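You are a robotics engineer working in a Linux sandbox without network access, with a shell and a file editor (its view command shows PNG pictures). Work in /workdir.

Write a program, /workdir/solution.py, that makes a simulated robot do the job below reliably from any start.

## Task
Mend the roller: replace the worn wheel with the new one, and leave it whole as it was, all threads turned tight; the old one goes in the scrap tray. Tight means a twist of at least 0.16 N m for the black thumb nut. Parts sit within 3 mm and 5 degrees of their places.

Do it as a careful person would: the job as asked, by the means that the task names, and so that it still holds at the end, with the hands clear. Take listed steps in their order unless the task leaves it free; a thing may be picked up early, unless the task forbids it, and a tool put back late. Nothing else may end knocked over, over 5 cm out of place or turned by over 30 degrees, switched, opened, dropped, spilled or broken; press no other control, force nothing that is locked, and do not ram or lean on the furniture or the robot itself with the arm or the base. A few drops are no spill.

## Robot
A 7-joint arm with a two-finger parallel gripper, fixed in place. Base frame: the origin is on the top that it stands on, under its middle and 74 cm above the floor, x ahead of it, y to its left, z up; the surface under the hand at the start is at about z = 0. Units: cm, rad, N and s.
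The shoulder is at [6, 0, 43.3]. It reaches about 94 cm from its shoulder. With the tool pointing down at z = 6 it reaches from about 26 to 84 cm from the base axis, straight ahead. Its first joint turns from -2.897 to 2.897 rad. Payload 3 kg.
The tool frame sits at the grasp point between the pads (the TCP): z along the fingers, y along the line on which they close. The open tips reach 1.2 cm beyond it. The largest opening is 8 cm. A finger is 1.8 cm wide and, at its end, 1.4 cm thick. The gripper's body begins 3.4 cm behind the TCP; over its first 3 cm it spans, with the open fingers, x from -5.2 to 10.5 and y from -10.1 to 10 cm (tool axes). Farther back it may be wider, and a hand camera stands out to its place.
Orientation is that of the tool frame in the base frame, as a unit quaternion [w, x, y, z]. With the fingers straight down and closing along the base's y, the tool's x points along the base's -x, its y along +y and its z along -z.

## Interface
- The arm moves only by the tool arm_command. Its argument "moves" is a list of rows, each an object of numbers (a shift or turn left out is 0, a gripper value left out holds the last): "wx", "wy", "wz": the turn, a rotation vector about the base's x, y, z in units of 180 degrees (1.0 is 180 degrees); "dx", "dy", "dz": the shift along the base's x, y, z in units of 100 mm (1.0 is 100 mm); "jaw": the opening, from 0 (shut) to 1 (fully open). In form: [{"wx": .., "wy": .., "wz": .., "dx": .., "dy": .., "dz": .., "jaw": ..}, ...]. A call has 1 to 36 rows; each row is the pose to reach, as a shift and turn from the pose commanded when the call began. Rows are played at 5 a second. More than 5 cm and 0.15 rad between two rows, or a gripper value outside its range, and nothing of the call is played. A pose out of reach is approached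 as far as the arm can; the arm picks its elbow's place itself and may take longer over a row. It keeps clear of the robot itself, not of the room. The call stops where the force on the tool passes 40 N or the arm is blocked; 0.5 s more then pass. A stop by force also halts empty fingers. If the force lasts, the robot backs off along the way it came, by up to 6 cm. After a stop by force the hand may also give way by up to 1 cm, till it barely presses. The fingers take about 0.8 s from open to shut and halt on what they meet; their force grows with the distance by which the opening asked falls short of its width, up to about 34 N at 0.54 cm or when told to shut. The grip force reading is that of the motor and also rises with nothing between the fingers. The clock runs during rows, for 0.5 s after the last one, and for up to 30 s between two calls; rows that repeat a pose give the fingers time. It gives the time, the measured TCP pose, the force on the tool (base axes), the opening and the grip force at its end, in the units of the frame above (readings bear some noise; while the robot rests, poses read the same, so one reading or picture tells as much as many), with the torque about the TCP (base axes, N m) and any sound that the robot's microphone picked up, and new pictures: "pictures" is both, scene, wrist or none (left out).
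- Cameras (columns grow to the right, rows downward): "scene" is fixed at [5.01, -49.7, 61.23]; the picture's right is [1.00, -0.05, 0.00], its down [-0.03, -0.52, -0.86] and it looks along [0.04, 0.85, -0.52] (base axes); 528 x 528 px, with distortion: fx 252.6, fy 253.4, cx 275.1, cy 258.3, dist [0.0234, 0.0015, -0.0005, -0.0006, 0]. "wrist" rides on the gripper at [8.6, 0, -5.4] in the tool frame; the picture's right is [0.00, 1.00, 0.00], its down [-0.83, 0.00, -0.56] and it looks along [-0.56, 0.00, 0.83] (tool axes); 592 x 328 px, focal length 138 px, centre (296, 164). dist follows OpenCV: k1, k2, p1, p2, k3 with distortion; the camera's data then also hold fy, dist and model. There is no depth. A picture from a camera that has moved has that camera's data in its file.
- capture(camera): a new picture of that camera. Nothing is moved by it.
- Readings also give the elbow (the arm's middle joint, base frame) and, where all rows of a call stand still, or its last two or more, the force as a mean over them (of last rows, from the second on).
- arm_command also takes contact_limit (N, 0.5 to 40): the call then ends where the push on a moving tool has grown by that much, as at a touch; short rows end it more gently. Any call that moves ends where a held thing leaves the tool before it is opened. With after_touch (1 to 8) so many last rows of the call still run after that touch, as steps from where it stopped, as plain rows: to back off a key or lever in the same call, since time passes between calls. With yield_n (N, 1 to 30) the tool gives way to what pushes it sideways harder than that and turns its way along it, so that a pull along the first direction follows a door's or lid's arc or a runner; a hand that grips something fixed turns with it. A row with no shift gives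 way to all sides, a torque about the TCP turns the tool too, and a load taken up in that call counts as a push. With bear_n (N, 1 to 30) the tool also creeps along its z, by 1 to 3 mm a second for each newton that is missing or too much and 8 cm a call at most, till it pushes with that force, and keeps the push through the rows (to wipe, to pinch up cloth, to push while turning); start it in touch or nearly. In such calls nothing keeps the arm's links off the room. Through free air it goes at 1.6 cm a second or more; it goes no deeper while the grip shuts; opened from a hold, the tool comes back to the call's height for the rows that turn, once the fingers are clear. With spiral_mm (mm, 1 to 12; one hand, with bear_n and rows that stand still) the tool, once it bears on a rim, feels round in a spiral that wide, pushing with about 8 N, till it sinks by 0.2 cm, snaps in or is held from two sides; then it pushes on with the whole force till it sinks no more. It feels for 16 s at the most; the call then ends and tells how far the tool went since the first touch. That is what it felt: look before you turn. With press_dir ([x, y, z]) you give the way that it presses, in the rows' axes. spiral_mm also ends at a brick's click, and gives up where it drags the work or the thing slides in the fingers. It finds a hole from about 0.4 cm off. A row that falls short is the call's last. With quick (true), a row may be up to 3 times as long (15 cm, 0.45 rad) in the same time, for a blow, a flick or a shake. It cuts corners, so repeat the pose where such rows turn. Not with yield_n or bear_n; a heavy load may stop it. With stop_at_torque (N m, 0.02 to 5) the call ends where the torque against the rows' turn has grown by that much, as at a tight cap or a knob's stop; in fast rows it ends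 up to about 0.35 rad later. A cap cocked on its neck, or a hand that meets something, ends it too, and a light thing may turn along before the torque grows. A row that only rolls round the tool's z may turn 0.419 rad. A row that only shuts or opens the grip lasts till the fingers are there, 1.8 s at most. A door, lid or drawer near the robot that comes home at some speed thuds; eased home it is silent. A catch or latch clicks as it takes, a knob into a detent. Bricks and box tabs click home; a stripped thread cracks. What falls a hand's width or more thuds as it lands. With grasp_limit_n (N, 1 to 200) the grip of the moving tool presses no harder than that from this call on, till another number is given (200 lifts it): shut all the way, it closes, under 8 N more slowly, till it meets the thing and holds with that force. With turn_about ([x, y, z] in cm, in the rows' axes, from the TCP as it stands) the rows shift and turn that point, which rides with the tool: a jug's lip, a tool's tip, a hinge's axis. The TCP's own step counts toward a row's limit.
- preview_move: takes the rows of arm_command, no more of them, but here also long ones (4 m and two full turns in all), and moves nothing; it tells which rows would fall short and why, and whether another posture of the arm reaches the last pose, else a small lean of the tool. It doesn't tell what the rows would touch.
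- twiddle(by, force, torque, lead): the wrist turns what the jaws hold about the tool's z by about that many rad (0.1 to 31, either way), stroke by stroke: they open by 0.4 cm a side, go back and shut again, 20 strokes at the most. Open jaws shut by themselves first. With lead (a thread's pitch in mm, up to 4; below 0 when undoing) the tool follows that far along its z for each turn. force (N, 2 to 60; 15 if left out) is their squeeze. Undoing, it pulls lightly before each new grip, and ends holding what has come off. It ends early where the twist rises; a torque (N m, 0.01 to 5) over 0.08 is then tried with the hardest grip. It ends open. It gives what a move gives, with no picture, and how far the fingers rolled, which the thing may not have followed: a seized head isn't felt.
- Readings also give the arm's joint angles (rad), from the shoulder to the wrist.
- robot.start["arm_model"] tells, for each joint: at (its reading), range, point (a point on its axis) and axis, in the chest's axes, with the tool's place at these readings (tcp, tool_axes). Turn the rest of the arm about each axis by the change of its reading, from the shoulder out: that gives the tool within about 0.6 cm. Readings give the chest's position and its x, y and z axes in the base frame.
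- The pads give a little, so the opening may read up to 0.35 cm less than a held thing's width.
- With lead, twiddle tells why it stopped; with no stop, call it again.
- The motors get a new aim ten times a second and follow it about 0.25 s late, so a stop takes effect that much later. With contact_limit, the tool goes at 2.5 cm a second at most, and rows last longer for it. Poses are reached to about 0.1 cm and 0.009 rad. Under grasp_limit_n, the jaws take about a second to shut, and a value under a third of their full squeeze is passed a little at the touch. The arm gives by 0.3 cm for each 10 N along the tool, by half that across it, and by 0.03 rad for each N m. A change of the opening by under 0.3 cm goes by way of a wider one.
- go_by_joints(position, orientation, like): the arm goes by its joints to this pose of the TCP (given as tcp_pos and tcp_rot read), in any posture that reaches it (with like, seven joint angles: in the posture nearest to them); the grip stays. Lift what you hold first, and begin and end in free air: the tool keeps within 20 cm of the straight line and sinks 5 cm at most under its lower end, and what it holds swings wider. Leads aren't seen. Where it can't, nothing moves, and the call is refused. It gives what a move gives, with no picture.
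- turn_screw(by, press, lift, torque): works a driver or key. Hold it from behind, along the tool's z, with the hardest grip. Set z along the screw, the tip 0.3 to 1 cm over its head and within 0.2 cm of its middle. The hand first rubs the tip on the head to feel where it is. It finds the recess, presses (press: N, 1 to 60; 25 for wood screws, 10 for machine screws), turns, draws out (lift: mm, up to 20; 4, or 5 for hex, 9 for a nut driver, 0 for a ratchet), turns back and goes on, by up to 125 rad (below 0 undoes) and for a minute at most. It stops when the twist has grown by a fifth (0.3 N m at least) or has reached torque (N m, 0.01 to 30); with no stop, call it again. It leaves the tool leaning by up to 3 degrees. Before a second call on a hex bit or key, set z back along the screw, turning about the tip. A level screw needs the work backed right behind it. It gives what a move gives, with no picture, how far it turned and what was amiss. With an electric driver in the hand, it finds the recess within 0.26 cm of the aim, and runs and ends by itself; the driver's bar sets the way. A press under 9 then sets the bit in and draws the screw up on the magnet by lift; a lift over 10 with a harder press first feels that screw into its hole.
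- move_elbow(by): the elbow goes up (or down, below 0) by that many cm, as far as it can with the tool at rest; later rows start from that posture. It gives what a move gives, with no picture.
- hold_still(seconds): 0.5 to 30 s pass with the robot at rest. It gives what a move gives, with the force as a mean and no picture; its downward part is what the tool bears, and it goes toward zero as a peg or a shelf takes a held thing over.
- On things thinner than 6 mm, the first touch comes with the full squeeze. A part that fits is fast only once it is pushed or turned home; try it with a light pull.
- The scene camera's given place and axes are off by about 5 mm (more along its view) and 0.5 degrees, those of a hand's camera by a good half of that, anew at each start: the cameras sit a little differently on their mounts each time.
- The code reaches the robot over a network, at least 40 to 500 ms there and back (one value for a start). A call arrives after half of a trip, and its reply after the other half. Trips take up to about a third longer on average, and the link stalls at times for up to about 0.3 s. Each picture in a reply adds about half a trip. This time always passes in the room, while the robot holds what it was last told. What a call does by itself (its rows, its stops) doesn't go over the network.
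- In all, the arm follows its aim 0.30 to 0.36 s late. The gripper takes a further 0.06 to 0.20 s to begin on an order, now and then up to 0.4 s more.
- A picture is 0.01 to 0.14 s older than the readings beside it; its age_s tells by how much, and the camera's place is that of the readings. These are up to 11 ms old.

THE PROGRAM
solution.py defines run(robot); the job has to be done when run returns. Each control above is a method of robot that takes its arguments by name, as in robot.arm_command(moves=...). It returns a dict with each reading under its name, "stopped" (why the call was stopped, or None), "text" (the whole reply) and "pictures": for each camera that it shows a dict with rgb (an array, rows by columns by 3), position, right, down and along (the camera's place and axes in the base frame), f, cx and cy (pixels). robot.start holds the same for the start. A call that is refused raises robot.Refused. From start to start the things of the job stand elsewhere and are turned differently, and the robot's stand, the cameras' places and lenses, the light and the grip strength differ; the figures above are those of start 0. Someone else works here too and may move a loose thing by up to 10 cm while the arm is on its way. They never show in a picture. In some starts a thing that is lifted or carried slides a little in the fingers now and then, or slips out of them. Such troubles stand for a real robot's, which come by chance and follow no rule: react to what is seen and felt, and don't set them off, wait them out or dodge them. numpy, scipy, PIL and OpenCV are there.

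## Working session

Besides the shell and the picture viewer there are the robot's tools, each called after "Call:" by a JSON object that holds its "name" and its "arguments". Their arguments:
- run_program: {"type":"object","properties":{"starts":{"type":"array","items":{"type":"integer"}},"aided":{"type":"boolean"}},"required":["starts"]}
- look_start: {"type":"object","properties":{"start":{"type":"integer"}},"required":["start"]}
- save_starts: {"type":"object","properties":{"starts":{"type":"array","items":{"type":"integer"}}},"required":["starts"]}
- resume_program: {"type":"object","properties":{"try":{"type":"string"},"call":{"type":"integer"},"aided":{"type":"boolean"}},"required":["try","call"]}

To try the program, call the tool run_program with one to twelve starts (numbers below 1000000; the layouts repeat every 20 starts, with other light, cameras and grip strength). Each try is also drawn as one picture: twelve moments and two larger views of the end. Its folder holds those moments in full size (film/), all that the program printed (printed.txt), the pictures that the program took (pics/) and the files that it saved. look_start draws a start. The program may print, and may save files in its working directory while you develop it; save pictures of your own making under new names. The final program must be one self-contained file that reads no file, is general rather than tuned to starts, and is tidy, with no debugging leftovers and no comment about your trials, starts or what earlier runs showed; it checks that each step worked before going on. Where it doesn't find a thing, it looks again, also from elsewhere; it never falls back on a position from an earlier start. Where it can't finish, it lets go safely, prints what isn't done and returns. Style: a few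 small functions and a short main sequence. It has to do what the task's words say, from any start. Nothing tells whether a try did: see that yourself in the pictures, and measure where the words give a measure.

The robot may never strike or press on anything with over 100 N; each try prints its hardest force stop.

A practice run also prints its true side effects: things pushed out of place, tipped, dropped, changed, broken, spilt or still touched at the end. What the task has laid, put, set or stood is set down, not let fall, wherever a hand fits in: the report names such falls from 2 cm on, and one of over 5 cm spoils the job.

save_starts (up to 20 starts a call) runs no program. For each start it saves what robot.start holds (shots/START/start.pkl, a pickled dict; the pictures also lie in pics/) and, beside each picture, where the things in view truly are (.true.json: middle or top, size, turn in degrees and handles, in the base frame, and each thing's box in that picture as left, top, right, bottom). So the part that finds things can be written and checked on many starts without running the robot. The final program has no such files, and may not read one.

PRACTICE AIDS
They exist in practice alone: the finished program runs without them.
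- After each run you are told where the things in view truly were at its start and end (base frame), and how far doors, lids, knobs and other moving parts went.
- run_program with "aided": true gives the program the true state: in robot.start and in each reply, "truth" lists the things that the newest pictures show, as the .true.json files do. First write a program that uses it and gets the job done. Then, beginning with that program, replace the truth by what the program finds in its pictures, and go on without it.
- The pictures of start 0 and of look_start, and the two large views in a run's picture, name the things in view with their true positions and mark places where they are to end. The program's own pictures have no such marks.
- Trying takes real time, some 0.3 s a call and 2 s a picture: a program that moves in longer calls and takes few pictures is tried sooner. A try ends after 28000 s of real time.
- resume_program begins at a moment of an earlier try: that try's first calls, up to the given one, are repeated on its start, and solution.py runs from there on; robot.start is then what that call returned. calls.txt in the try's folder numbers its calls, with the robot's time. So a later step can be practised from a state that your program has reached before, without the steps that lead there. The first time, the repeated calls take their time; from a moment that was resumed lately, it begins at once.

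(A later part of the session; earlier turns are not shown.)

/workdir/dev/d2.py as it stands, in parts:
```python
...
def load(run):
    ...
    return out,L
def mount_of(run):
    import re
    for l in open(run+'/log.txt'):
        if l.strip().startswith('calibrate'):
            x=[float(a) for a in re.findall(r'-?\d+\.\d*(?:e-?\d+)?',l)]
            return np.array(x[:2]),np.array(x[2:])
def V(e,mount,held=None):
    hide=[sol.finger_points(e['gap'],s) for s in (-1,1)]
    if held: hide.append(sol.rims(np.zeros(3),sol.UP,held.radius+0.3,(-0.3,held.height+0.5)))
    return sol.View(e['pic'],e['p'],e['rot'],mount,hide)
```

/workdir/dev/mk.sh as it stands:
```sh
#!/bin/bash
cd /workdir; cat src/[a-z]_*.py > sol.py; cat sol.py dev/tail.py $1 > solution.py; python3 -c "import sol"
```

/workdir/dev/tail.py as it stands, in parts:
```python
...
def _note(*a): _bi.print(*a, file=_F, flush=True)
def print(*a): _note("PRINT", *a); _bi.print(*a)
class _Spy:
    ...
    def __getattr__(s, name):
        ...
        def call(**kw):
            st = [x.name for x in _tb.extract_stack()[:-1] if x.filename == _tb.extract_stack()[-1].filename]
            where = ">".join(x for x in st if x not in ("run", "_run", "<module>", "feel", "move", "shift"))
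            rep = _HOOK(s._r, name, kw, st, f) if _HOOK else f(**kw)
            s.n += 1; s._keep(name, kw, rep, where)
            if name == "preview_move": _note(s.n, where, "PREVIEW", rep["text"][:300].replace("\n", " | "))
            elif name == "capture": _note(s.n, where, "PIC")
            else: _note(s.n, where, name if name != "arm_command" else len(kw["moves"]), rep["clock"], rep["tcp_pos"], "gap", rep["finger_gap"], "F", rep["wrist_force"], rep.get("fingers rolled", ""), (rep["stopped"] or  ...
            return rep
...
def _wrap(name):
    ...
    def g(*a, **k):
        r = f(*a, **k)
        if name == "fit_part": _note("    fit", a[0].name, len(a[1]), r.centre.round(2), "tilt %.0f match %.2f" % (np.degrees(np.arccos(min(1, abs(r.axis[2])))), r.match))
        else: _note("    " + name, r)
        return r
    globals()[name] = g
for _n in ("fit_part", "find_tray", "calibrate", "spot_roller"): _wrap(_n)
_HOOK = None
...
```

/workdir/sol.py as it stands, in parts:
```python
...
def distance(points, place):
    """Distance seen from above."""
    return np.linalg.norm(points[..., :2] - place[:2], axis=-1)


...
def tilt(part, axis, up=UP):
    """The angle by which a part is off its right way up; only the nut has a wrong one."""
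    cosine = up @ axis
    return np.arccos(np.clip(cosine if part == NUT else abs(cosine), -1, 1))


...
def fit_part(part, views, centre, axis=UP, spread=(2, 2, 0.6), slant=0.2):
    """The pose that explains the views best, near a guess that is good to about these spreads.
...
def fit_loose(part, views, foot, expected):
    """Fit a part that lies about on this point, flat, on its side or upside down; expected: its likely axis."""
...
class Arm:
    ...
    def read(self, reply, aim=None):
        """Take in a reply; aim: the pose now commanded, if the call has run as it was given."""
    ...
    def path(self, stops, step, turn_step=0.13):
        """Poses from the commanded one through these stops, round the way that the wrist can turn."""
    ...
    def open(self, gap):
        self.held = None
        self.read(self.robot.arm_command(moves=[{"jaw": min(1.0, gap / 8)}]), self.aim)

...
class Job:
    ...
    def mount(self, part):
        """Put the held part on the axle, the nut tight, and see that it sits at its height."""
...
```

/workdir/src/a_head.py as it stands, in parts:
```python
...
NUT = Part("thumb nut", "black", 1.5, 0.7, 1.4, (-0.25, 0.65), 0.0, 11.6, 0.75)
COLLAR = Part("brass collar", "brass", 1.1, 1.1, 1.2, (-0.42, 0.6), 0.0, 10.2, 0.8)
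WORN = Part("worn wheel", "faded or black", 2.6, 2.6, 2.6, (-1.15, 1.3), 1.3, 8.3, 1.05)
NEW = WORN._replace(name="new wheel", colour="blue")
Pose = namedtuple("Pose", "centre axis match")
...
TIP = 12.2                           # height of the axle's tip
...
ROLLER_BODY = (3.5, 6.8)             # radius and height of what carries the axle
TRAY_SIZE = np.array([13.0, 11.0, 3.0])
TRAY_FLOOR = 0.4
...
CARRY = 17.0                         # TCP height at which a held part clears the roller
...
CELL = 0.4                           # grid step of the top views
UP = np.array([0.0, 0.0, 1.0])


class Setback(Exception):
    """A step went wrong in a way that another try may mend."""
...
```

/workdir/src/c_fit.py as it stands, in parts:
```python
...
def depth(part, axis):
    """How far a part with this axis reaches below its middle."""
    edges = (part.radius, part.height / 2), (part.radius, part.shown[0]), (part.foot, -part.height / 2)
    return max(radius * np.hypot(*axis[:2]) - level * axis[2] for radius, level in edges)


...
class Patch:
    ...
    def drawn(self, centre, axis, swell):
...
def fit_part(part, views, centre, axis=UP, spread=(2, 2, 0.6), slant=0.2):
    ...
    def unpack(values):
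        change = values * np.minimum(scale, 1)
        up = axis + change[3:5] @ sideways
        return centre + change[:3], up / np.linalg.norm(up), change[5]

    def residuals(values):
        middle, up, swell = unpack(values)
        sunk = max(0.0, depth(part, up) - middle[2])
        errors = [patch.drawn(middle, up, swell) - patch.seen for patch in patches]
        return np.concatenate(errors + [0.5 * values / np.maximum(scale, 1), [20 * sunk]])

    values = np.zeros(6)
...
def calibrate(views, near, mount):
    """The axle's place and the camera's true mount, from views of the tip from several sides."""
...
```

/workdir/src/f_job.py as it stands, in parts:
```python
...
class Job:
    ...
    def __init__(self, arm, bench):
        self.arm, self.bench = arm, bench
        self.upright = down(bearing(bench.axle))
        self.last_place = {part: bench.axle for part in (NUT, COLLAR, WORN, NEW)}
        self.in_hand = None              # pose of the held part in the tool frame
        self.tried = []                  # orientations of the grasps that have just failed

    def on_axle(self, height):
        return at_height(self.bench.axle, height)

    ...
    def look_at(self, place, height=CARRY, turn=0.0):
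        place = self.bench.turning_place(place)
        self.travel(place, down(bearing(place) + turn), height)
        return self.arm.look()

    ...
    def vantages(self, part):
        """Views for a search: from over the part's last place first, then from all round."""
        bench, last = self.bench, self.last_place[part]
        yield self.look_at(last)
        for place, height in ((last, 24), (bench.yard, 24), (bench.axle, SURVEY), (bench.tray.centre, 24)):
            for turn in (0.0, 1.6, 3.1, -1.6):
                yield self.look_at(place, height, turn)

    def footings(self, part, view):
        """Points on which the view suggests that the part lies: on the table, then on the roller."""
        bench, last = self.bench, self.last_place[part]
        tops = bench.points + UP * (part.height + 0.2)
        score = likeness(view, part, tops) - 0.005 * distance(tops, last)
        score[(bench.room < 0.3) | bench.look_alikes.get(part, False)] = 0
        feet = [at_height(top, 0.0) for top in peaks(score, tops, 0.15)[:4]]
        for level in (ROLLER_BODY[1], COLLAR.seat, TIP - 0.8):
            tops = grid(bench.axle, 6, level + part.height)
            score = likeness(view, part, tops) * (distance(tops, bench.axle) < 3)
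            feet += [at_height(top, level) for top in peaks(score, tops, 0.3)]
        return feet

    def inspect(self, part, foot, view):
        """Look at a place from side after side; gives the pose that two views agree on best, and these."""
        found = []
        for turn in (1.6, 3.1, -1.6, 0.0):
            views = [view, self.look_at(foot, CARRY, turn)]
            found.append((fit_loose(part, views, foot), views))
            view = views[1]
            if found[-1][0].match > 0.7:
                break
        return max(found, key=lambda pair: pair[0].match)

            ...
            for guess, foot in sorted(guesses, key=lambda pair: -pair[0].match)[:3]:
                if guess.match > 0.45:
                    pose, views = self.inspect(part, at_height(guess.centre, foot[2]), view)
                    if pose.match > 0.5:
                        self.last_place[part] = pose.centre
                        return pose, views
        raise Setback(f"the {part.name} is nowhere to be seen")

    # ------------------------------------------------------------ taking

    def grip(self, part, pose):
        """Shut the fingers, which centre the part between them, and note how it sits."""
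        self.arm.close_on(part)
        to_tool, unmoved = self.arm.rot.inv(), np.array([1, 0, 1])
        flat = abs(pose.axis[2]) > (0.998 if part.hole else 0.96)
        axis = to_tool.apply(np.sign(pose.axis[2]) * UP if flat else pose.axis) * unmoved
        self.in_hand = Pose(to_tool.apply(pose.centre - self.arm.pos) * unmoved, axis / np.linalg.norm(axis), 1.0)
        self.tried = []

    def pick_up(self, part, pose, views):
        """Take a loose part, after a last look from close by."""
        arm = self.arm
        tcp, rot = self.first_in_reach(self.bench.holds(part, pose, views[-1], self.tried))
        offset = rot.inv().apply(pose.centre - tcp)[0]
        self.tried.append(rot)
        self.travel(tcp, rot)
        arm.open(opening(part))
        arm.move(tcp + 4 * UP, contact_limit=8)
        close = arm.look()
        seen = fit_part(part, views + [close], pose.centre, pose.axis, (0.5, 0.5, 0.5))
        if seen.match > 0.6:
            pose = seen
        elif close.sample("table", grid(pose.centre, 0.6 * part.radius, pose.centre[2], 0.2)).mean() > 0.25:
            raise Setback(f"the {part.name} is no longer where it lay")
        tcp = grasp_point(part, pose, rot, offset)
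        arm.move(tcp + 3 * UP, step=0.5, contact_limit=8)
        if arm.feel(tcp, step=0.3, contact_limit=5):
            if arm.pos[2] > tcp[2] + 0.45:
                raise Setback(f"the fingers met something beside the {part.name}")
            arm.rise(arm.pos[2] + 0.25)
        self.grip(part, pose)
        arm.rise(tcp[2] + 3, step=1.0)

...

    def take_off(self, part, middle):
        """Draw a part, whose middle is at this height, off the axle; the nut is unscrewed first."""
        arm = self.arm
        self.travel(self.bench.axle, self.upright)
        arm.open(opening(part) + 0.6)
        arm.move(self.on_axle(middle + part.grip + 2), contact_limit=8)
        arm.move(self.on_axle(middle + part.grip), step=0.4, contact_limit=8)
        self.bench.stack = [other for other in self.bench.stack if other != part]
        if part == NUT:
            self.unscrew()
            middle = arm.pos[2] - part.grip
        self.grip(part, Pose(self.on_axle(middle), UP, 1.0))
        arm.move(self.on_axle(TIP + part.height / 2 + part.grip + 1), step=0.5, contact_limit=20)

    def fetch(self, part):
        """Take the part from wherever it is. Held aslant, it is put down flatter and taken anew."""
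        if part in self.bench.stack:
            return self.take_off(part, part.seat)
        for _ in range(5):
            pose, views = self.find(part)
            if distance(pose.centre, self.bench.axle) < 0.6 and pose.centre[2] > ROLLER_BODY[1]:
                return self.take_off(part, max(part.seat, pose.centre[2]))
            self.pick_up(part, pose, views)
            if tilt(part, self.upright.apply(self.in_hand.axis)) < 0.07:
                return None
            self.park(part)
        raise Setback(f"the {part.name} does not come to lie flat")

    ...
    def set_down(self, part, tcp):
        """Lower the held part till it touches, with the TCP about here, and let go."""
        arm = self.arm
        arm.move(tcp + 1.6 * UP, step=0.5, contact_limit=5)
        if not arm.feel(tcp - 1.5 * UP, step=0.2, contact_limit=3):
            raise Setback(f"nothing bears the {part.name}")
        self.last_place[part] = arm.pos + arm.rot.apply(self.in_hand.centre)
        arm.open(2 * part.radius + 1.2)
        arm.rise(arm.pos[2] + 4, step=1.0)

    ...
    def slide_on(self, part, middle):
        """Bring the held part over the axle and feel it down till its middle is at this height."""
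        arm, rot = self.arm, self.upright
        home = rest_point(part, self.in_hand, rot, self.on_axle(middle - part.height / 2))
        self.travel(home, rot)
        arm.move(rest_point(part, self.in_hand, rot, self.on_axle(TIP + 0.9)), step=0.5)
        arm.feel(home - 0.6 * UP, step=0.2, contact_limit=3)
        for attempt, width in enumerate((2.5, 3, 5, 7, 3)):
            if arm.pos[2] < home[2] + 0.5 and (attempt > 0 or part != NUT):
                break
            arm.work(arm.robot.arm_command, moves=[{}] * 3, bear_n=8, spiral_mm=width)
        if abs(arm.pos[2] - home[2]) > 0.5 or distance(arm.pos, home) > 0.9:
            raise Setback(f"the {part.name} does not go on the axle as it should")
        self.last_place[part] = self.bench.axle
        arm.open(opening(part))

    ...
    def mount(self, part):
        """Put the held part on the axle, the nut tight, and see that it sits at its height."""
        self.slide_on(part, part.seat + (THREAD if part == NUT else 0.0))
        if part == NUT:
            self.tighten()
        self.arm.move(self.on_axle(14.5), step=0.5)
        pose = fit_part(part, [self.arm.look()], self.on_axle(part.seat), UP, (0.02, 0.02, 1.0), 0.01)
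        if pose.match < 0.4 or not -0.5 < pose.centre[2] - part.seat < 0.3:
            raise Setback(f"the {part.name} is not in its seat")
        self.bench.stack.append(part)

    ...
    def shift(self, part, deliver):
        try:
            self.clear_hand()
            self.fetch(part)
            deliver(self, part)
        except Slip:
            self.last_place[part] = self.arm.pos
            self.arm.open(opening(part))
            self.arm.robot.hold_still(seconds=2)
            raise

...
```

View /workdir/v/a.png

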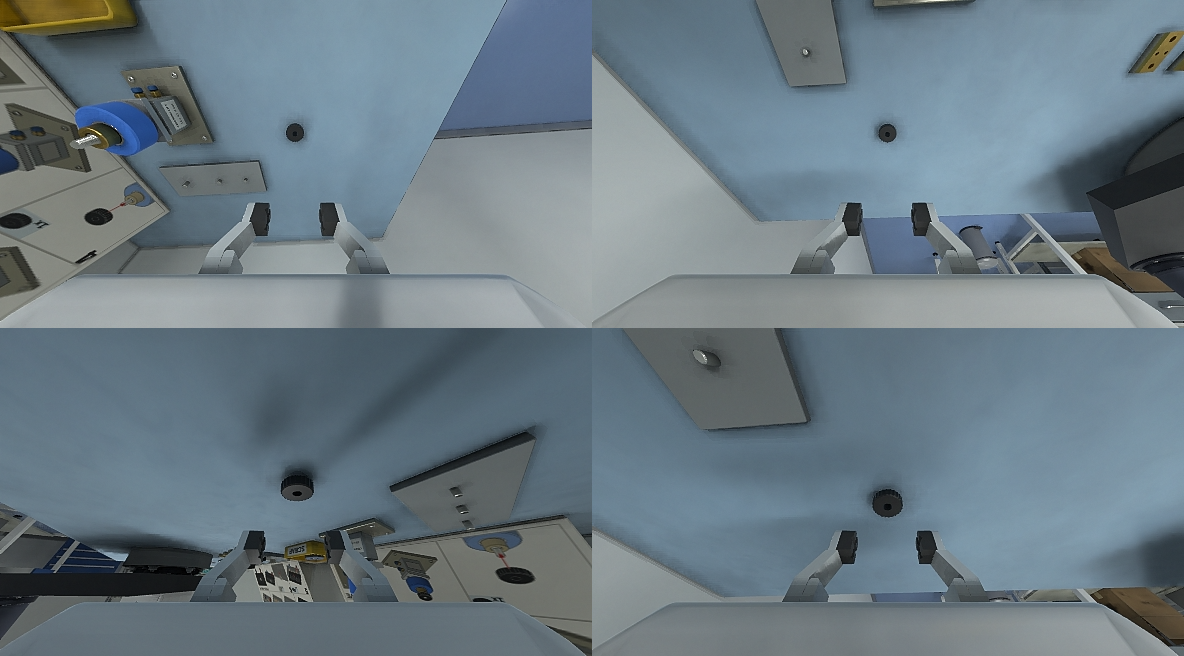

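```bash
cd /workdir && cat > dev/t12.py <<'E'
import sys,re; sys.path.insert(0,'dev')
from d2 import *
UP=sol.UP; ims=[]
for run in sorted(glob.glob('runs/013_*')):
    E,L=load(run); ax,m=mount_of(run)
    lines=open(run+'/log.txt').read().split('\n')
    k=[i for i,l in enumerate(lines) if 'fit thumb nut' in l and 'pick_up' in lines[i-1]]
    if not k: continue
    k=k[-1]; c=np.array([float(x) for x in re.findall(r'-?\d+\.\d*',lines[k])[:3]]); c[2]=0.7
    ns=[int(l.split()[0]) for l in lines[:k] if l.endswith('PIC')][-3:]
    vs=[V(E[n],m) for n in ns]; o=[]
    for s in ((0,1),(0,2),(1,2),(0,1,2)):
        p=sol.fit_part(sol.NUT,[vs[i] for i in s],c); o.append('z%.2f m%.2f'%(p.centre[2],p.match))
    print(run,ns,m[:3],' | '.join(o))
E
python3 dev/t12.py; grep calibrate runs/013_start5/log.txt
```

```text
runs/013_start1 [152, 155, 160] [ 8.54 -0.11 -5.54] z0.70 m0.88 | z0.73 m0.88 | z0.70 m0.88 | z0.72 m0.88
runs/013_start11 [164, 167, 172] [ 9.02  0.03 -5.77] z0.70 m0.88 | z0.77 m0.88 | z0.73 m0.87 | z0.76 m0.88
runs/013_start15 [128, 131, 136] [ 8.84 -0.01 -6.02] z0.70 m0.87 | z0.70 m0.87 | z0.72 m0.87 | z0.71 m0.87
runs/013_start19 [193, 196, 201] [ 8.75  0.18 -5.74] z0.70 m0.90 | z0.68 m0.90 | z0.69 m0.90 | z0.67 m0.90
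runs/013_start2 [127, 130, 136] [ 8.58  0.   -5.89] z0.70 m0.88 | z0.68 m0.87 | z0.68 m0.87 | z0.67 m0.87
runs/013_start3 [129, 132, 137] [ 8.53 -0.13 -5.69] z0.70 m0.90 | z0.69 m0.88 | z0.67 m0.88 | z0.66 m0.89
runs/013_start5 [191, 194, 199] [ 8.53 -0.11 -5.52] z0.70 m0.88 | z0.82 m0.88 | z0.80 m0.88 | z0.82 m0.88
runs/013_start6 [142, 145, 150] [ 8.83 -0.14 -5.26] z0.70 m0.88 | z0.69 m0.88 | z0.69 m0.88 | z0.68 m0.88
runs/013_start7 [150, 153, 158] [ 8.13 -0.08 -5.25] z0.70 m0.90 | z0.79 m0.89 | z0.75 m0.90 | z0.76 m0.89
runs/013_start8 [176, 179, 184] [ 8.85 -0.   -5.28] z0.70 m0.89 | z0.75 m0.89 | z0.75 m0.89 | z0.75 m0.89
runs/013_start9 [130, 133, 138] [ 8.63 -0.03 -5.64] z0.70 m0.89 | z0.69 m0.89 | z0.69 m0.89 | z0.69 m0.89
    calibrate (array([64.22, 24.87]), array([ 8.53, -0.11, -5.52, -0.  , -0.  , -0.  ]))
```

```bash
cd /workdir && python3 - <<'E'
s=open('src/c_fit.py').read()
s=s.replace("""        middle, up, swell = unpack(values)
        sunk = max(0.0, depth(part, up) - middle[2])
        errors = [patch.drawn(middle, up, swell) - patch.seen for patch in patches]
        return np.concatenate(errors + [0.5 * values / np.maximum(scale, 1), [20 * sunk]])
""","""        errors = [patch.drawn(*unpack(values)) - patch.seen for patch in patches]
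        return np.concatenate(errors + [0.5 * values / np.maximum(scale, 1)])
""")
open('src/c_fit.py','w').write(s)
s=open('dev/d2.py').read()
s=s[:s.index('def mount_of')]+'''def mount_of(run):
    import re,os
    if os.path.exists(run+'/mount.pkl'): return pickle.load(open(run+'/mount.pkl','rb'))
    lines=open(run+'/log.txt').read().split('\\n')
    for k,l in enumerate(lines):
        if l.strip().startswith('calibrate'):
            x=[float(a) for a in re.findall(r'-?\\d+\\.\\d*(?:e-?\\d+)?',l)]
            ns=[int(l.split()[0]) for l in lines[:k] if l.endswith('PIC')][-6:]
            E,L=load(run); e=E[ns[0]]; m0=np.r_[e['rot'].inv().apply(e['pic']['position']-e['p']),0,0,0]
            r=sol.calibrate([V(E[n],m0) for n in ns],np.array(x[:2]),m0)
            pickle.dump(r,open(run+'/mount.pkl','wb')); return r
'''+s[s.index('def V('):]
open('dev/d2.py','w').write(s)
E
dev/mk.sh; python3 dev/t12.py; python3 dev/t11.py
```

```text
runs/013_start1 [152, 155, 160] [ 8.52 -0.1  -5.53] z0.37 m0.88 | z0.70 m0.89 | z0.67 m0.88 | z0.69 m0.88
runs/013_start11 [164, 167, 172] [ 9.06  0.03 -5.79] z0.37 m0.88 | z0.74 m0.89 | z0.69 m0.88 | z0.72 m0.88
runs/013_start15 [128, 131, 136] [ 8.77 -0.01 -5.98] z0.69 m0.87 | z0.77 m0.86 | z0.76 m0.87 | z0.78 m0.87
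runs/013_start19 [193, 196, 201] [ 8.71  0.16 -5.72] z0.26 m0.90 | z0.60 m0.90 | z0.63 m0.91 | z0.62 m0.90
runs/013_start2 [127, 130, 136] [ 8.5   0.   -5.85] z0.48 m0.88 | z0.61 m0.87 | z0.63 m0.87 | z0.63 m0.87
runs/013_start3 [129, 132, 137] [ 8.55 -0.12 -5.69] z0.27 m0.90 | z0.62 m0.90 | z0.55 m0.90 | z0.58 m0.90
runs/013_start5 [191, 194, 199] [ 8.57 -0.1  -5.54] z0.32 m0.88 | z0.82 m0.88 | z0.81 m0.88 | z0.82 m0.88
runs/013_start6 [142, 145, 150] [ 8.8  -0.13 -5.25] z0.29 m0.88 | z0.63 m0.88 | z0.63 m0.88 | z0.63 m0.88
runs/013_start7 [150, 153, 158] [ 8.17 -0.07 -5.27] z0.62 m0.90 | z0.74 m0.88 | z0.71 m0.89 | z0.71 m0.88
runs/013_start8 [176, 179, 184] [ 8.8  -0.01 -5.26] z0.32 m0.89 | z0.75 m0.89 | z0.75 m0.89 | z0.75 m0.89
runs/013_start9 [130, 133, 138] [ 8.57 -0.02 -5.62] z0.33 m0.89 | z0.61 m0.89 | z0.62 m0.89 | z0.62 m0.89
== runs/018_start0 upright
(155, 157) [17, 17] [0. 0. 1.] z0.81 m0.82 s0.80 | [ 0.  0. -1.] z1.21 m0.82 s0.74 | [-0.  1.  0.] z0.94 m0.69 s0.60 xy [43.87 37.69] 1.8s
(155, 157, 163) [17, 17, 6] [ 0.  0. -1.] z0.74 m0.55 s0.54 | [0. 0. 1.] z0.34 m0.55 s0.49 | [ 0.9 -0.5  0. ] z0.84 m0.43 s0.33 xy [43.96 37.79] 7.6s
(244, 246) [17, 17] [0. 0. 1.] z0.81 m0.81 s0.80 | [ 0.  0. -1.] z1.21 m0.81 s0.74 | [-0.  1.  0.] z0.94 m0.68 s0.59 xy [43.8  37.93] 1.9s
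(244, 246, 251) [17, 17, 6] [0. 0. 1.] z0.74 m0.81 s0.80 | [ 0.  0. -1.] z1.14 m0.81 s0.74 | [ 0.9 -0.5  0. ] z0.64 m0.62 s0.49 xy [43.8  37.96] 6.0s
== runs/018_start0 side
(184, 214) [17, 24] [0.1 1.  0. ] z1.32 m0.73 s0.70 | [-0.3 -1.   0. ] z1.33 m0.68 s0.66 | [0. 0. 1.] z0.89 m0.62 s0.60 xy [44.48 37.5 ] 1.4s
(214, 217) [24, 17] [0.1 1.  0. ] z1.35 m0.73 s0.71 | [-0.1 -1.   0. ] z1.43 m0.69 s0.68 | [0. 0. 1.] z0.83 m0.61 s0.60 xy [44.39 37.5 ] 1.2s
(214, 217, 223) [24, 17, 6] [0.2 1.  0. ] z1.30 m0.66 s0.63 | [-0.2 -1.   0. ] z1.24 m0.63 s0.59 | [ 0.1 -1.   0. ] z1.24 m0.59 s0.55 xy [44.43 37.5 ] 6.0s
== runs/015_start2 down
(42, 47) [17, 17] [ 0.  0. -1.] z0.82 m0.87 s0.86 | [0. 0. 1.] z0.42 m0.87 s0.83 | [0. 1. 0.] z0.56 m0.72 s0.58 xy [34.81 32.42] 1.9s
(42, 44) [17, 6] [ 0.  0. -1.] z0.54 m0.87 s0.85 | [0. 0. 1.] z0.15 m0.87 s0.79 | [0.8 0.6 0. ] z-0.14 m0.74 s0.50 xy [34.91 32.5 ] 3.3s
(42, 47, 44) [17, 17, 6] [ 0.  0. -1.] z0.71 m0.87 s0.87 | [0. 0. 1.] z0.32 m0.87 s0.81 | [-1.  0.  0.] z0.67 m0.65 s0.53 xy [34.82 32.43] 5.0s
(44, 49) [6, 6] [ 0.  0. -1.] z0.76 m0.89 s0.88 | [0. 0. 1.] z0.36 m0.89 s0.83 | [0.1 1.  0. ] z0.43 m0.74 s0.58 xy [34.8  32.42] 3.5s
== runs/015_start3 side
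(43, 48) [17, 17] [-0.6 -0.8  0. ] z1.31 m0.57 s0.54 | [0.7 0.7 0. ] z0.77 m0.52 s0.41 | [0.5 0.9 0. ] z0.86 m0.48 s0.38 xy [29.91 38.13] 1.6s
(43, 45) [17, 6] [-0.6 -0.8  0. ] z1.22 m0.86 s0.82 | [0.6 0.8 0. ] z1.15 m0.85 s0.80 | [0. 0. 1.] z1.45 m0.70 s0.59 xy [29.92 38.18] 2.2s
(43, 48, 45) [17, 17, 6] [-0.6 -0.8  0. ] z1.28 m0.57 s0.54 | [0.6 0.8 0. ] z1.09 m0.48 s0.42 | [0. 0. 1.] z1.43 m0.35 s0.24 xy [29.9  38.15] 3.7s
(45, 50) [6, 6] [-0.6 -0.8  0. ] z1.32 m0.56 s0.53 | [0.6 0.8 0. ] z0.93 m0.54 s0.45 | [0. 0. 1.] z0.98 m0.40 s0.36 xy [29.87 38.11] 4.1s
(54, 57) [17, 17] [0.6 0.8 0. ] z0.62 m0.86 s0.73 | [-0.6 -0.8  0. ] z0.40 m0.87 s0.70 | [ 0.  0. -1.] z-0.17 m0.71 s0.58 xy [29.83 38.07] 1.6s
(54, 57, 62) [17, 17, 6] [-0.6 -0.8  0. ] z1.30 m0.86 s0.83 | [0.6 0.8 0. ] z1.24 m0.86 s0.82 | [0. 0. 1.] z1.52 m0.71 s0.58 xy [29.89 38.13] 3.3s
== runs/018_start0 flat
(133, 135) [17, 17] [0. 0. 1.] z0.72 m0.73 s0.71 | [-1.   0.3  0. ] z0.72 m0.66 s0.60 | [0. 1. 0.] z0.88 m0.63 s0.60 xy [39.17 32.96] 0.3s
(133, 135, 140) [17, 17, 6] [0. 0. 1.] z0.63 m0.72 s0.72 | [-1.   0.2  0. ] z0.61 m0.64 s0.57 | [ 1.  -0.1  0. ] z0.59 m0.62 s0.55 xy [39.17 32.97] 0.8s
```

```bash
cd /workdir && python3 - <<'E'
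import sys; sys.path.insert(0,'/workdir/dev')
from d2 import *
E,L=load('runs/018_start0')
print(L[0][2]['arm_model']['range'])
for n in (2,8,10,14,17,84,88,187,188,189,190):
    r=L[n][2]
    if 'joint angles' in r: print(n,r['tcp_pos'],r['joint angles'])
E
```

```text
[[-2.86234, 2.86234], [-1.72788, 1.72788], [-2.86234, 2.86234], [0.10472, 3.03687], [-2.86234, 2.86234], [-0.57596, 3.12414], [-3.64774, 2.07694]]
2 [46.04, 22.47, 32.04] [0.487, -0.098, 0.024, 2.499, 0.003, 0.74, 0.054]
8 [53.57, 20.86, 32.12] [0.616, 0.066, -0.202, 2.297, 0.014, 0.782, -2.967]
10 [53.55, 21.03, 31.94] [0.644, 0.072, -0.229, 2.295, 0.023, 0.778, -0.974]
14 [53.54, 20.96, 14.47] [0.99, 0.541, -0.506, 2.274, 0.607, 0.457, 1.117]
17 [53.59, 20.87, 14.49] [0.332, 0.464, 0.07, 2.306, -0.086, 0.374, -1.501]
84 [48.12, 23.44, 16.81] [-0.058, 0.387, 0.497, 2.428, -0.469, 0.41, -1.208]
88 [47.74, 23.59, 16.9] [1.147, 0.387, -0.602, 2.491, -0.735, 0.229, 1.897]
187 [57.21, 20.95, 16.97] [-0.29, 0.585, 0.642, 2.164, -0.639, 0.585, -2.63]
189 [57.23, 20.95, 16.92] [0.271, 0.466, 0.11, 2.197, -0.105, 0.483, -0.068]
190 [57.1, 20.94, 16.98] [0.628, 0.471, -0.223, 2.201, 0.222, 0.485, 1.478]
```

```bash
cd /workdir && python3 - <<'E'
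s=open('src/f_job.py').read()
def rep(a,b,n=1):
    global s
    assert s.count(a)==n,(a,s.count(a))
    s=s.replace(a,b)
rep("""        self.last_place = {part: bench.axle for part in (NUT, COLLAR, WORN, NEW)}
""","""        self.last = {part: Pose(self.on_axle(part.seat), UP, 1.0) for part in (NUT, COLLAR, WORN, NEW)}
""")
rep("bench, last = self.bench, self.last_place[part]","bench, last = self.bench, self.last[part].centre",2)
rep("""        for level in (ROLLER_BODY[1], COLLAR.seat, TIP - 0.8):""","""        for level in LEDGES:""")
rep(s[s.index("    def inspect("):s.index("    # ------------------------------------------------------------ taking")],
'''    def inspect(self, part, foot):
        """Look at a place from side after side; gives the pose that two views agree on best, and these."""
        views, found = [self.look_at(foot)], []
        for turn in (1.6, 3.1, -1.6, 0.0):
            views = [views[-1], self.look_at(foot, CARRY, turn)]
            found.append((fit_loose(part, views, foot, self.last[part].axis), views))
            if found[-1][0].match > 0.7:
                break
        return max(found, key=lambda pair: pair[0].match)

    def find(self, part):
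        """The part's pose and the views that show it."""
        half = UP * part.height / 2
        for view in self.vantages(part):
            guesses = [fit_part(part, [view], foot + half, UP, (2, 2, 0)) for foot in self.footings(part, view)]
            guesses.sort(key=lambda guess: 0.02 * distance(guess.centre, self.last[part].centre) - guess.match)
            for guess in [guess for guess in guesses if guess.match > 0.4][:3]:
                pose, views = self.inspect(part, guess.centre - half)
                if pose.match > 0.5:
                    self.last[part] = pose
                    return pose, views
        raise Setback(f"the {part.name} is nowhere to be seen")

''')
rep("""        flat = abs(pose.axis[2]) > (0.998 if part.hole else 0.96)
        axis = to_tool.apply(np.sign(pose.axis[2]) * UP if flat else pose.axis) * unmoved
""","""        axis = to_tool.apply(pose.axis.round() if abs(pose.axis[2]) > 0.998 else pose.axis) * unmoved
""")
rep("""        if seen.match > 0.6:
            pose = seen""","""        if seen.match > max(0.6, pose.match - 0.12):
            pose = seen""")
rep('''    def take_off(self, part, middle):
        """Draw a part, whose middle is at this height, off the axle; the nut is unscrewed first."""
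        arm = self.arm
''','''    def take_off(self, part, pose):
        """Draw a part off the axle; the nut is unscrewed first."""
        arm, middle = self.arm, max(part.seat, pose.centre[2])
''')
rep("self.grip(part, Pose(self.on_axle(middle), UP, 1.0))","self.grip(part, Pose(self.on_axle(middle), np.copysign(UP, pose.axis[2]), 1.0))")
rep('''        if part in self.bench.stack:
            return self.take_off(part, part.seat)
        for _ in range(5):
            pose, views = self.find(part)
            if distance(pose.centre, self.bench.axle) < 0.6 and pose.centre[2] > ROLLER_BODY[1]:
                return self.take_off(part, max(part.seat, pose.centre[2]))
            self.pick_up(part, pose, views)
            if tilt(part, self.upright.apply(self.in_hand.axis)) < 0.07:
                return None
''','''        for _ in range(5):
            pose, views = (self.last[part], []) if part in self.bench.stack else self.find(part)
            if distance(pose.centre, self.bench.axle) < 0.6 and pose.centre[2] > ROLLER_BODY[1]:
                self.take_off(part, pose)
            else:
                self.pick_up(part, pose, views)
            if tilt(part, self.upright.apply(self.in_hand.axis)) < 0.07:
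                return
''')
rep("""        self.last_place[part] = arm.pos + arm.rot.apply(self.in_hand.centre)
""","""        self.last[part] = Pose(arm.pos + arm.rot.apply(self.in_hand.centre), arm.rot.apply(self.in_hand.axis), 1.0)
""")
rep("""        if abs(arm.pos[2] - home[2]) > 0.5 or distance(arm.pos, home) > 0.9:
            raise Setback(f"the {part.name} does not go on the axle as it should")
        self.last_place[part] = self.bench.axle
""","""        if distance(arm.pos, home) > 0.9 or arm.pos[2] > home[2] + 0.5:
            raise Setback(f"the {part.name} does not go on the axle")
        if part == NUT and arm.pos[2] < home[2] - 0.42:
            self.in_hand = self.in_hand._replace(axis=-self.in_hand.axis)
            raise Setback("the nut slides over its thread, as it does when upside down")
        self.last[part] = Pose(self.on_axle(middle), UNKNOWN, 0.0)
""")
rep("self.last_place[part] = self.arm.pos\n","self.last[part] = Pose(self.arm.pos, UNKNOWN, 0.0)\n")
rep("UP, (0.02, 0.02, 1.0), 0.01)","UP, (0, 0, 1), 0)")
open('src/f_job.py','w').write(s)
s=open('src/a_head.py').read()
rep("TRAY_SIZE =","LEDGES = (6.9, 9.6, 10.8)            # heights at which a part may come to rest on the roller\nTRAY_SIZE =")
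rep("UP = np.array([0.0, 0.0, 1.0])\n","UP = np.array([0.0, 0.0, 1.0])\nUNKNOWN = np.zeros(3)                # the axis of a part that may lie any way\n")
open('src/a_head.py','w').write(s)
s=open('dev/tail.py').read()
s=s.replace('''"tilt %.0f match %.2f" % (np.degrees(np.arccos(min(1, abs(r.axis[2])))), r.match))''','''"tilt %.0f match %.2f" % (np.degrees(np.arccos(np.clip(r.axis[2], -1, 1))), r.match)) if not any(x.name == "fit_loose" for x in _tb.extract_stack()) else None''')
s=s.replace('''        if name == "fit_part": _note("    fit", a[0].name''','''        if name in ("fit_part", "fit_loose"): _note("    " + name[4:], a[0].name''')
s=s.replace('''if not any(x.name == "fit_loose" for x in _tb.extract_stack()) else None''','''if name == "fit_loose" or not any(x.name == "fit_loose" for x in _tb.extract_stack()) else None''')
s=s.replace('for _n in ("fit_part", ','for _n in ("fit_part", "fit_loose", ')
s=s.replace('("run", "_run", "<module>", "feel", "move", "shift")','("run", "_run", "<module>", "feel", "move", "shift", "persist", "<lambda>", "g", "call")')
open('dev/tail.py','w').write(s)
E
grep -n "last_place" src/*.py; cat > dev/ev.sh <<'E'
#!/bin/bash
# short event list of runs
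for d in "$@"; do echo "== $d $(grep -c PIC $d/log.txt) pics, spirals $(grep -c 'slide_on>work' $d/log.txt), parks $(grep -c 'park>look_at>look' $d/log.txt), previews $(grep -c PREVIEW $d/log.txt), loose $(grep '^    loose' $d/log.txt | awk '{printf "%s/%s ", $(NF-2), $NF}'), seats $(grep -A1 'mount>look' $d/log.txt | grep part | sed 's/.*\[//; s/\]//' | awk '{printf "%s/%s ", $3, $NF}'), rolled $(grep 'tighten>work' $d/log.txt | sed 's/.*\] //' | awk '{s+=$1} END {print s}')"; grep -E "PRINT|Error|HOOK" $d/log.txt | grep -v "PRINT Done" | cut -c1-200; done
E
dev/mk.sh
```

```text
(no output)
```

Call:
{"name": "run_program", "arguments": {"starts": [0,7,12,19,14,16,17,18]}}

```text
start 0: the program ran to its end; ended at 753 s after 189 calls; force stops 0; side effects: none; picture: runs/019_start0/film.png
truly, at the start (base frame, cm): new wheel middle [48.2, 23.3, 1.9], turned 1.0 degrees; brass collar middle [53.6, 21.3, 10.2], turned -135.0 degrees; black thumb nut middle [53.6, 21.3, 11.6], turned -135.0 degrees; worn wheel middle [53.6, 21.3, 8.3], turned -135.0 degrees; scrap tray top [46.5, 7.2, 0.4], turned -135.0 degrees; scrap tray middle [46.5, 7.2, 1.5], turned -135.0 degrees; roller parts board middle [62.8, 31.9, 1.0], turned -135.0 degrees; roller leaflet middle [72.3, 5.7, 13.3], turned -136.0 degrees; brass terminal block middle [26.0, 7.2, 0.5], turned -132.0 degrees; bypass diode middle [31.0, -1.9, 1.5], turned -135.0 degrees; brass terminal block middle [22.5, 3.7, 0.5], turned -137.0 degrees; bypass diode middle [27.8, -5.2, 1.5], turned 45.0 degrees
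truly, at the end (base frame, cm): new wheel middle [53.6, 21.4, 8.3], turned 72.0 degrees; brass collar middle [53.6, 21.3, 10.2], turned -133.0 degrees; black thumb nut middle [53.6, 21.3, 11.6], turned 31.0 degrees; worn wheel middle [46.5, 7.3, 1.7], turned -163.0 degrees; scrap tray top [46.5, 7.2, 0.4], turned -135.0 degrees; scrap tray middle [46.5, 7.2, 1.5], turned -135.0 degrees; bypass diode middle [31.0, -1.9, 1.5], turned -135.0 degrees; roller leaflet middle [72.3, 5.7, 13.3], turned -136.0 degrees; brass terminal block middle [26.0, 7.2, 0.5], turned -132.0 degrees; bypass diode middle [27.8, -5.2, 1.5], turned 45.0 degrees; white breather vent middle [31.5, -8.9, 1.5], turned -135.0 degrees; diode board middle [29.6, -6.9, 0.6], turned -135.0 degrees; brass terminal block middle [22.5, 3.7, 0.5], turned -137.0 degrees; bypass diode middle [24.5, -8.4, 1.5], turned -135.0 degrees; brass terminal block middle [19.0, 0.1, 0.5], turned -135.0 degrees; roller parts board middle [62.8, 31.9, 1.0], turned -135.0 degrees
Done: the new wheel is on, the nut is tight and the worn wheel is in the scrap tray.

start 7: the program ran to its end; ended at 603 s after 180 calls; force stops 0; side effects: none; picture: runs/019_start7/film.png
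truly, at the start (base frame, cm): new wheel middle [74.0, 20.9, 1.9], turned -36.0 degrees; brass collar middle [67.7, 21.3, 10.2], turned -135.0 degrees; black thumb nut middle [67.7, 21.3, 11.6], turned -135.0 degrees; worn wheel middle [67.7, 21.3, 8.3], turned -135.0 degrees; scrap tray top [60.7, 7.2, 0.4], turned -135.0 degrees; brass terminal block middle [40.2, 7.2, 0.5], turned -132.0 degrees
truly, at the end (base frame, cm): new wheel middle [74.2, 14.2, 1.3], turned -46.0 degrees; brass collar middle [48.9, 35.7, 0.6], turned -116.0 degrees; black thumb nut middle [55.4, 35.8, 0.7], turned 65.0 degrees; worn wheel middle [60.7, 7.1, 1.7], turned 141.0 degrees; scrap tray top [60.7, 7.2, 0.4], turned -135.0 degrees; roller leaflet middle [81.3, 1.2, 13.3], turned -135.0 degrees; scrap tray middle [60.7, 7.2, 1.5], turned -135.0 degrees; roller parts board middle [76.9, 31.9, 1.0], turned -135.0 degrees; bypass diode middle [45.2, -1.9, 1.5], turned -135.0 degrees
Setback: the hand was stopped: stopped in row 5: the force on the tool changed by as much as was asked; the commanded pose now lies on the row's line, as far along as the tool got.
Setback: the hand was stopped: stopped in row 5: the force on the tool changed by as much as was asked; the commanded pose now lies on the row's line, as far along as the tool got.
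Setback: the hand was stopped: stopped in row 6: the force on the tool changed by as much as was asked; the commanded pose now lies on the row's line, as far along as the tool got.
Setback: the hand was stopped: stopped in row 3: the force on the tool changed by as much as was asked; the commanded pose now lies on the row's line, as far along as the tool got.
Setback: the hand was stopped: stopped in row 5: the force on the tool changed by as much as was asked; the commanded pose now lies on the row's line, as far along as the tool got.
Setback: the hand was stopped: stopped in row 6: the force on the tool changed by as much as was asked; the commanded pose now lies on the row's line, as far along as the tool got.
Setback: the hand was stopped: stopped in row 3: the force on the tool changed by as much as was asked; the commanded pose now lies on the row's line, as far along as the tool got.
Setback: the hand was stopped: stopped in row 6: the force on the tool changed by as much as was asked; the commanded pose now lies on the row's line, as far along as the tool got.
Stopped, as the hand was stopped: stopped in row 6: the force on the tool changed by as much as was asked; the commanded pose now lies on the row's line, as far along as the tool got. Not done: fit the new wheel; fit the collar; screw the thumb nut on tight.

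start 12: the program ran to its end; ended at 710 s after 160 calls; force stops 0; side effects: none; picture: runs/019_start12/film.png
truly, at the start (base frame, cm): new wheel middle [20.8, 68.3, 2.1], turned -3.0 degrees; black thumb nut middle [32.8, 53.0, 11.6], turned -90.0 degrees; worn wheel middle [32.8, 53.0, 8.3], turned -90.0 degrees; scrap tray top [37.8, 38.0, 0.4], turned -90.0 degrees; scrap tray middle [37.8, 38.0, 1.5], turned -90.0 degrees; roller parts board middle [19.5, 66.5, 1.0], turned -59.0 degrees; brass terminal block middle [23.3, 23.5, 0.5], turned -87.0 degrees; brass terminal block middle [23.3, 18.5, 0.5], turned -92.0 degrees; bypass diode middle [33.3, 20.6, 1.5], turned -90.0 degrees; roller leaflet middle [56.2, 45.1, 13.3], turned -89.0 degrees; bypass diode middle [33.3, 16.0, 1.5], turned 90.0 degrees; brass terminal block middle [23.3, 13.5, 0.5], turned -90.0 degrees
truly, at the end (base frame, cm): new wheel middle [32.8, 53.0, 8.3], turned -78.0 degrees; black thumb nut middle [32.8, 53.0, 11.6], turned 93.0 degrees; worn wheel middle [38.0, 38.1, 1.7], turned -148.0 degrees; scrap tray top [37.8, 38.0, 0.4], turned -90.0 degrees; scrap tray middle [37.8, 38.0, 1.5], turned -90.0 degrees; roller leaflet middle [56.2, 45.1, 13.3], turned -89.0 degrees; bypass diode middle [33.3, 20.6, 1.5], turned -90.0 degrees; brass terminal block middle [23.3, 23.5, 0.5], turned -87.0 degrees; bypass diode middle [33.3, 16.0, 1.5], turned 90.0 degrees; white breather vent middle [38.6, 16.0, 1.5], turned -90.0 degrees; diode board middle [35.8, 16.0, 0.6], turned -90.0 degrees; brass terminal block middle [23.3, 18.5, 0.5], turned -92.0 degrees; bypass diode middle [33.3, 11.4, 1.5], turned -90.0 degrees; brass terminal block middle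 [23.3, 13.5, 0.5], turned -90.0 degrees; brass terminal block middle [23.3, 8.5, 0.5], turned -86.0 degrees
Done: the new wheel is on, the nut is tight and the worn wheel is in the scrap tray.

start 19: the program ran to its end; ended at 757 s after 199 calls; force stops 0; side effects: none; picture: runs/019_start19/film.png
truly, at the start (base frame, cm): new wheel middle [58.6, 30.8, 2.1], turned 53.0 degrees; brass collar middle [53.6, 28.4, 10.2], turned -135.0 degrees; black thumb nut middle [53.6, 28.4, 11.6], turned -135.0 degrees; worn wheel middle [53.6, 28.4, 8.3], turned -135.0 degrees; scrap tray top [46.5, 14.3, 0.4], turned -135.0 degrees; junction box leaflet middle [32.3, -29.5, 13.3], turned -135.0 degrees; roller leaflet middle [66.3, 6.7, 13.3], turned -135.0 degrees; white breather vent middle [31.5, -1.8, 1.5], turned -135.0 degrees; diode board middle [29.6, 0.1, 0.6], turned -135.0 degrees; bypass diode middle [31.0, 5.2, 1.5], turned -135.0 degrees; scrap tray middle [46.5, 14.3, 1.5], turned -135.0 degrees
truly, at the end (base frame, cm): new wheel middle [53.6, 28.4, 8.3], turned 139.0 degrees; brass collar middle [53.6, 28.4, 10.2], turned -142.0 degrees; black thumb nut middle [53.6, 28.4, 11.6], turned -1.0 degrees; worn wheel middle [46.7, 14.4, 1.7], turned 154.0 degrees; scrap tray top [46.5, 14.3, 0.4], turned -135.0 degrees; scrap tray middle [46.5, 14.3, 1.5], turned -135.0 degrees; roller leaflet middle [66.3, 6.7, 13.3], turned -135.0 degrees; bypass diode middle [31.0, 5.2, 1.5], turned -135.0 degrees; brass terminal block middle [26.0, 14.3, 0.5], turned -132.0 degrees; white breather vent middle [31.5, -1.8, 1.5], turned -135.0 degrees; diode board middle [29.6, 0.1, 0.6], turned -135.0 degrees; roller parts board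 middle [62.8, 39.0, 1.0], turned -135.0 degrees
Done: the new wheel is on, the nut is tight and the worn wheel is in the scrap tray.

start 14: the program ran to its end; ended at 816 s after 186 calls; force stops 0; side effects: none; picture: runs/019_start14/film.png
truly, at the start (base frame, cm): new wheel middle [37.8, 15.2, 1.3], turned 69.0 degrees; brass collar middle [53.6, 21.3, 10.2], turned -135.0 degrees; black thumb nut middle [53.6, 21.3, 11.6], turned -135.0 degrees; worn wheel middle [53.6, 21.3, 8.3], turned -135.0 degrees; scrap tray top [46.5, 7.2, 0.4], turned -135.0 degrees; brass terminal block middle [26.0, 7.2, 0.5], turned -132.0 degrees; scrap tray middle [46.5, 7.2, 1.5], turned -135.0 degrees; roller parts board middle [62.8, 31.9, 1.0], turned -135.0 degrees; brass terminal block middle [22.5, 3.7, 0.5], turned -137.0 degrees; bypass diode middle [31.0, -1.9, 1.5], turned -135.0 degrees
truly, at the end (base frame, cm): new wheel middle [53.6, 21.3, 8.3], turned 114.0 degrees; brass collar middle [53.6, 21.3, 10.2], turned -134.0 degrees; black thumb nut middle [53.6, 21.3, 11.6], turned -8.0 degrees; worn wheel middle [46.5, 7.2, 1.7], turned -146.0 degrees; scrap tray top [46.5, 7.2, 0.4], turned -135.0 degrees; scrap tray middle [46.5, 7.2, 1.5], turned -135.0 degrees; bypass diode middle [31.0, -1.9, 1.5], turned -135.0 degrees; roller leaflet middle [74.8, 8.3, 13.3], turned -133.0 degrees; white breather vent middle [31.5, -8.9, 1.5], turned -135.0 degrees; brass terminal block middle [26.0, 7.2, 0.5], turned -132.0 degrees; bypass diode middle [27.8, -5.2, 1.5], turned 45.0 degrees; diode board middle [29.6, -6.9, 0.6], turned -135.0 degrees; brass terminal block middle [22.5, 3.7, 0.5], turned -137.0 degrees; bypass diode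 middle [24.5, -8.4, 1.5], turned -135.0 degrees; brass terminal block middle [19.0, 0.1, 0.5], turned -135.0 degrees; roller parts board middle [62.8, 31.9, 1.0], turned -135.0 degrees
Setback: the thumb nut is no longer where it lay.
Done: the new wheel is on, the nut is tight and the worn wheel is in the scrap tray.

start 16: the program ran to its end; ended at 863 s after 220 calls; force stops 0; side effects: none; picture: runs/019_start16/film.png
truly, at the start (base frame, cm): new wheel middle [57.0, 39.0, 1.8], turned -34.0 degrees; brass collar middle [53.6, 28.4, 10.2], turned -135.0 degrees; black thumb nut middle [53.6, 28.4, 11.6], turned -135.0 degrees; worn wheel middle [53.6, 28.4, 8.3], turned -135.0 degrees; scrap tray top [46.5, 14.3, 0.4], turned -135.0 degrees; brass terminal block middle [26.0, 14.3, 0.5], turned -132.0 degrees
truly, at the end (base frame, cm): new wheel middle [53.6, 28.4, 8.3], turned 28.0 degrees; brass collar middle [53.6, 28.4, 10.2], turned -79.0 degrees; black thumb nut middle [53.6, 28.4, 11.6], turned 27.0 degrees; worn wheel middle [46.5, 14.3, 1.7], turned -152.0 degrees; scrap tray top [46.5, 14.3, 0.4], turned -135.0 degrees; scrap tray middle [46.5, 14.3, 1.5], turned -135.0 degrees; bypass diode middle [31.0, 5.2, 1.5], turned -135.0 degrees; brass terminal block middle [26.0, 14.3, 0.5], turned -132.0 degrees; roller leaflet middle [74.9, 15.9, 13.3], turned -138.0 degrees; white breather vent middle [31.5, -1.8, 1.5], turned -135.0 degrees; bypass diode middle [27.8, 1.9, 1.5], turned 45.0 degrees; diode board middle [29.6, 0.1, 0.6], turned -135.0 degrees; brass terminal block middle [22.5, 10.7, 0.5], turned -137.0 degrees; bypass diode middle [24.5, -1.3, 1.5], turned -135.0 degrees; brass terminal block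 middle [19.0, 7.2, 0.5], turned -135.0 degrees; roller parts board middle [64.6, 38.4, 1.0], turned -138.0 degrees
Setback: the new wheel is no longer where it lay.
Setback: the brass collar left the fingers.
Done: the new wheel is on, the nut is tight and the worn wheel is in the scrap tray.

start 17: the program ran to its end; ended at 697 s after 158 calls; force stops 0; side effects: none; picture: runs/019_start17/film.png
truly, at the start (base frame, cm): new wheel middle [63.1, 42.0, 2.1], turned 21.0 degrees; brass collar middle [64.2, 24.9, 10.2], turned -135.0 degrees; black thumb nut middle [64.2, 24.9, 11.6], turned -135.0 degrees; worn wheel middle [64.2, 24.9, 8.3], turned -135.0 degrees; scrap tray top [57.1, 10.7, 0.4], turned -135.0 degrees
truly, at the end (base frame, cm): new wheel middle [64.2, 24.9, 8.3], turned -21.0 degrees; brass collar middle [64.2, 24.9, 10.2], turned -135.0 degrees; black thumb nut middle [64.2, 24.9, 11.6], turned 33.0 degrees; worn wheel middle [57.1, 10.8, 1.7], turned -145.0 degrees; scrap tray top [57.2, 10.7, 0.4], turned -135.0 degrees; scrap tray middle [57.2, 10.7, 1.5], turned -135.0 degrees; bypass diode middle [41.6, 1.6, 1.5], turned -135.0 degrees; roller leaflet middle [84.8, 11.4, 13.3], turned -131.0 degrees; white breather vent middle [42.1, -5.4, 1.5], turned -135.0 degrees; brass terminal block middle [36.6, 10.7, 0.5], turned -132.0 degrees; diode board middle [40.2, -3.4, 0.6], turned -135.0 degrees; brass terminal block middle [33.1, 7.2, 0.5], turned -137.0 degrees; brass terminal block middle [29.6, 3.7, 0.5], turned -135.0 degrees
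Done: the new wheel is on, the nut is tight and the worn wheel is in the scrap tray.

start 18: the program ran to its end; ended at 756 s after 161 calls; force stops 0; side effects: none; picture: runs/019_start18/film.png
truly, at the start (base frame, cm): new wheel middle [50.9, 25.1, 1.3], turned -80.0 degrees; black thumb nut middle [60.7, 21.3, 11.6], turned -135.0 degrees; worn wheel middle [60.7, 21.3, 8.3], turned -135.0 degrees; scrap tray top [53.6, 7.2, 0.4], turned -135.0 degrees; brass terminal block middle [33.1, 7.2, 0.5], turned -132.0 degrees; brass terminal block middle [29.6, 3.7, 0.5], turned -137.0 degrees
truly, at the end (base frame, cm): new wheel middle [60.7, 21.3, 8.3], turned -22.0 degrees; black thumb nut middle [60.7, 21.3, 11.6], turned -144.0 degrees; worn wheel middle [53.7, 7.2, 1.7], turned -162.0 degrees; scrap tray top [53.6, 7.2, 0.4], turned -135.0 degrees; scrap tray middle [53.6, 7.2, 1.5], turned -135.0 degrees; roller leaflet middle [77.7, 3.8, 13.3], turned -136.0 degrees; bypass diode middle [38.1, -1.9, 1.5], turned -135.0 degrees; brass terminal block middle [33.1, 7.2, 0.5], turned -132.0 degrees; bypass diode middle [34.9, -5.2, 1.5], turned 45.0 degrees; white breather vent middle [38.6, -8.9, 1.5], turned -135.0 degrees; diode board middle [36.6, -6.9, 0.6], turned -135.0 degrees; brass terminal block middle [29.6, 3.7, 0.5], turned -137.0 degrees; brass terminal block middle [26.0, 0.1, 0.5], turned -135.0 degrees; roller parts board middle [69.9, 31.9, 1.0], turned -135.0 degrees
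Done: the new wheel is on, the nut is tight and the worn wheel is in the scrap tray.
```

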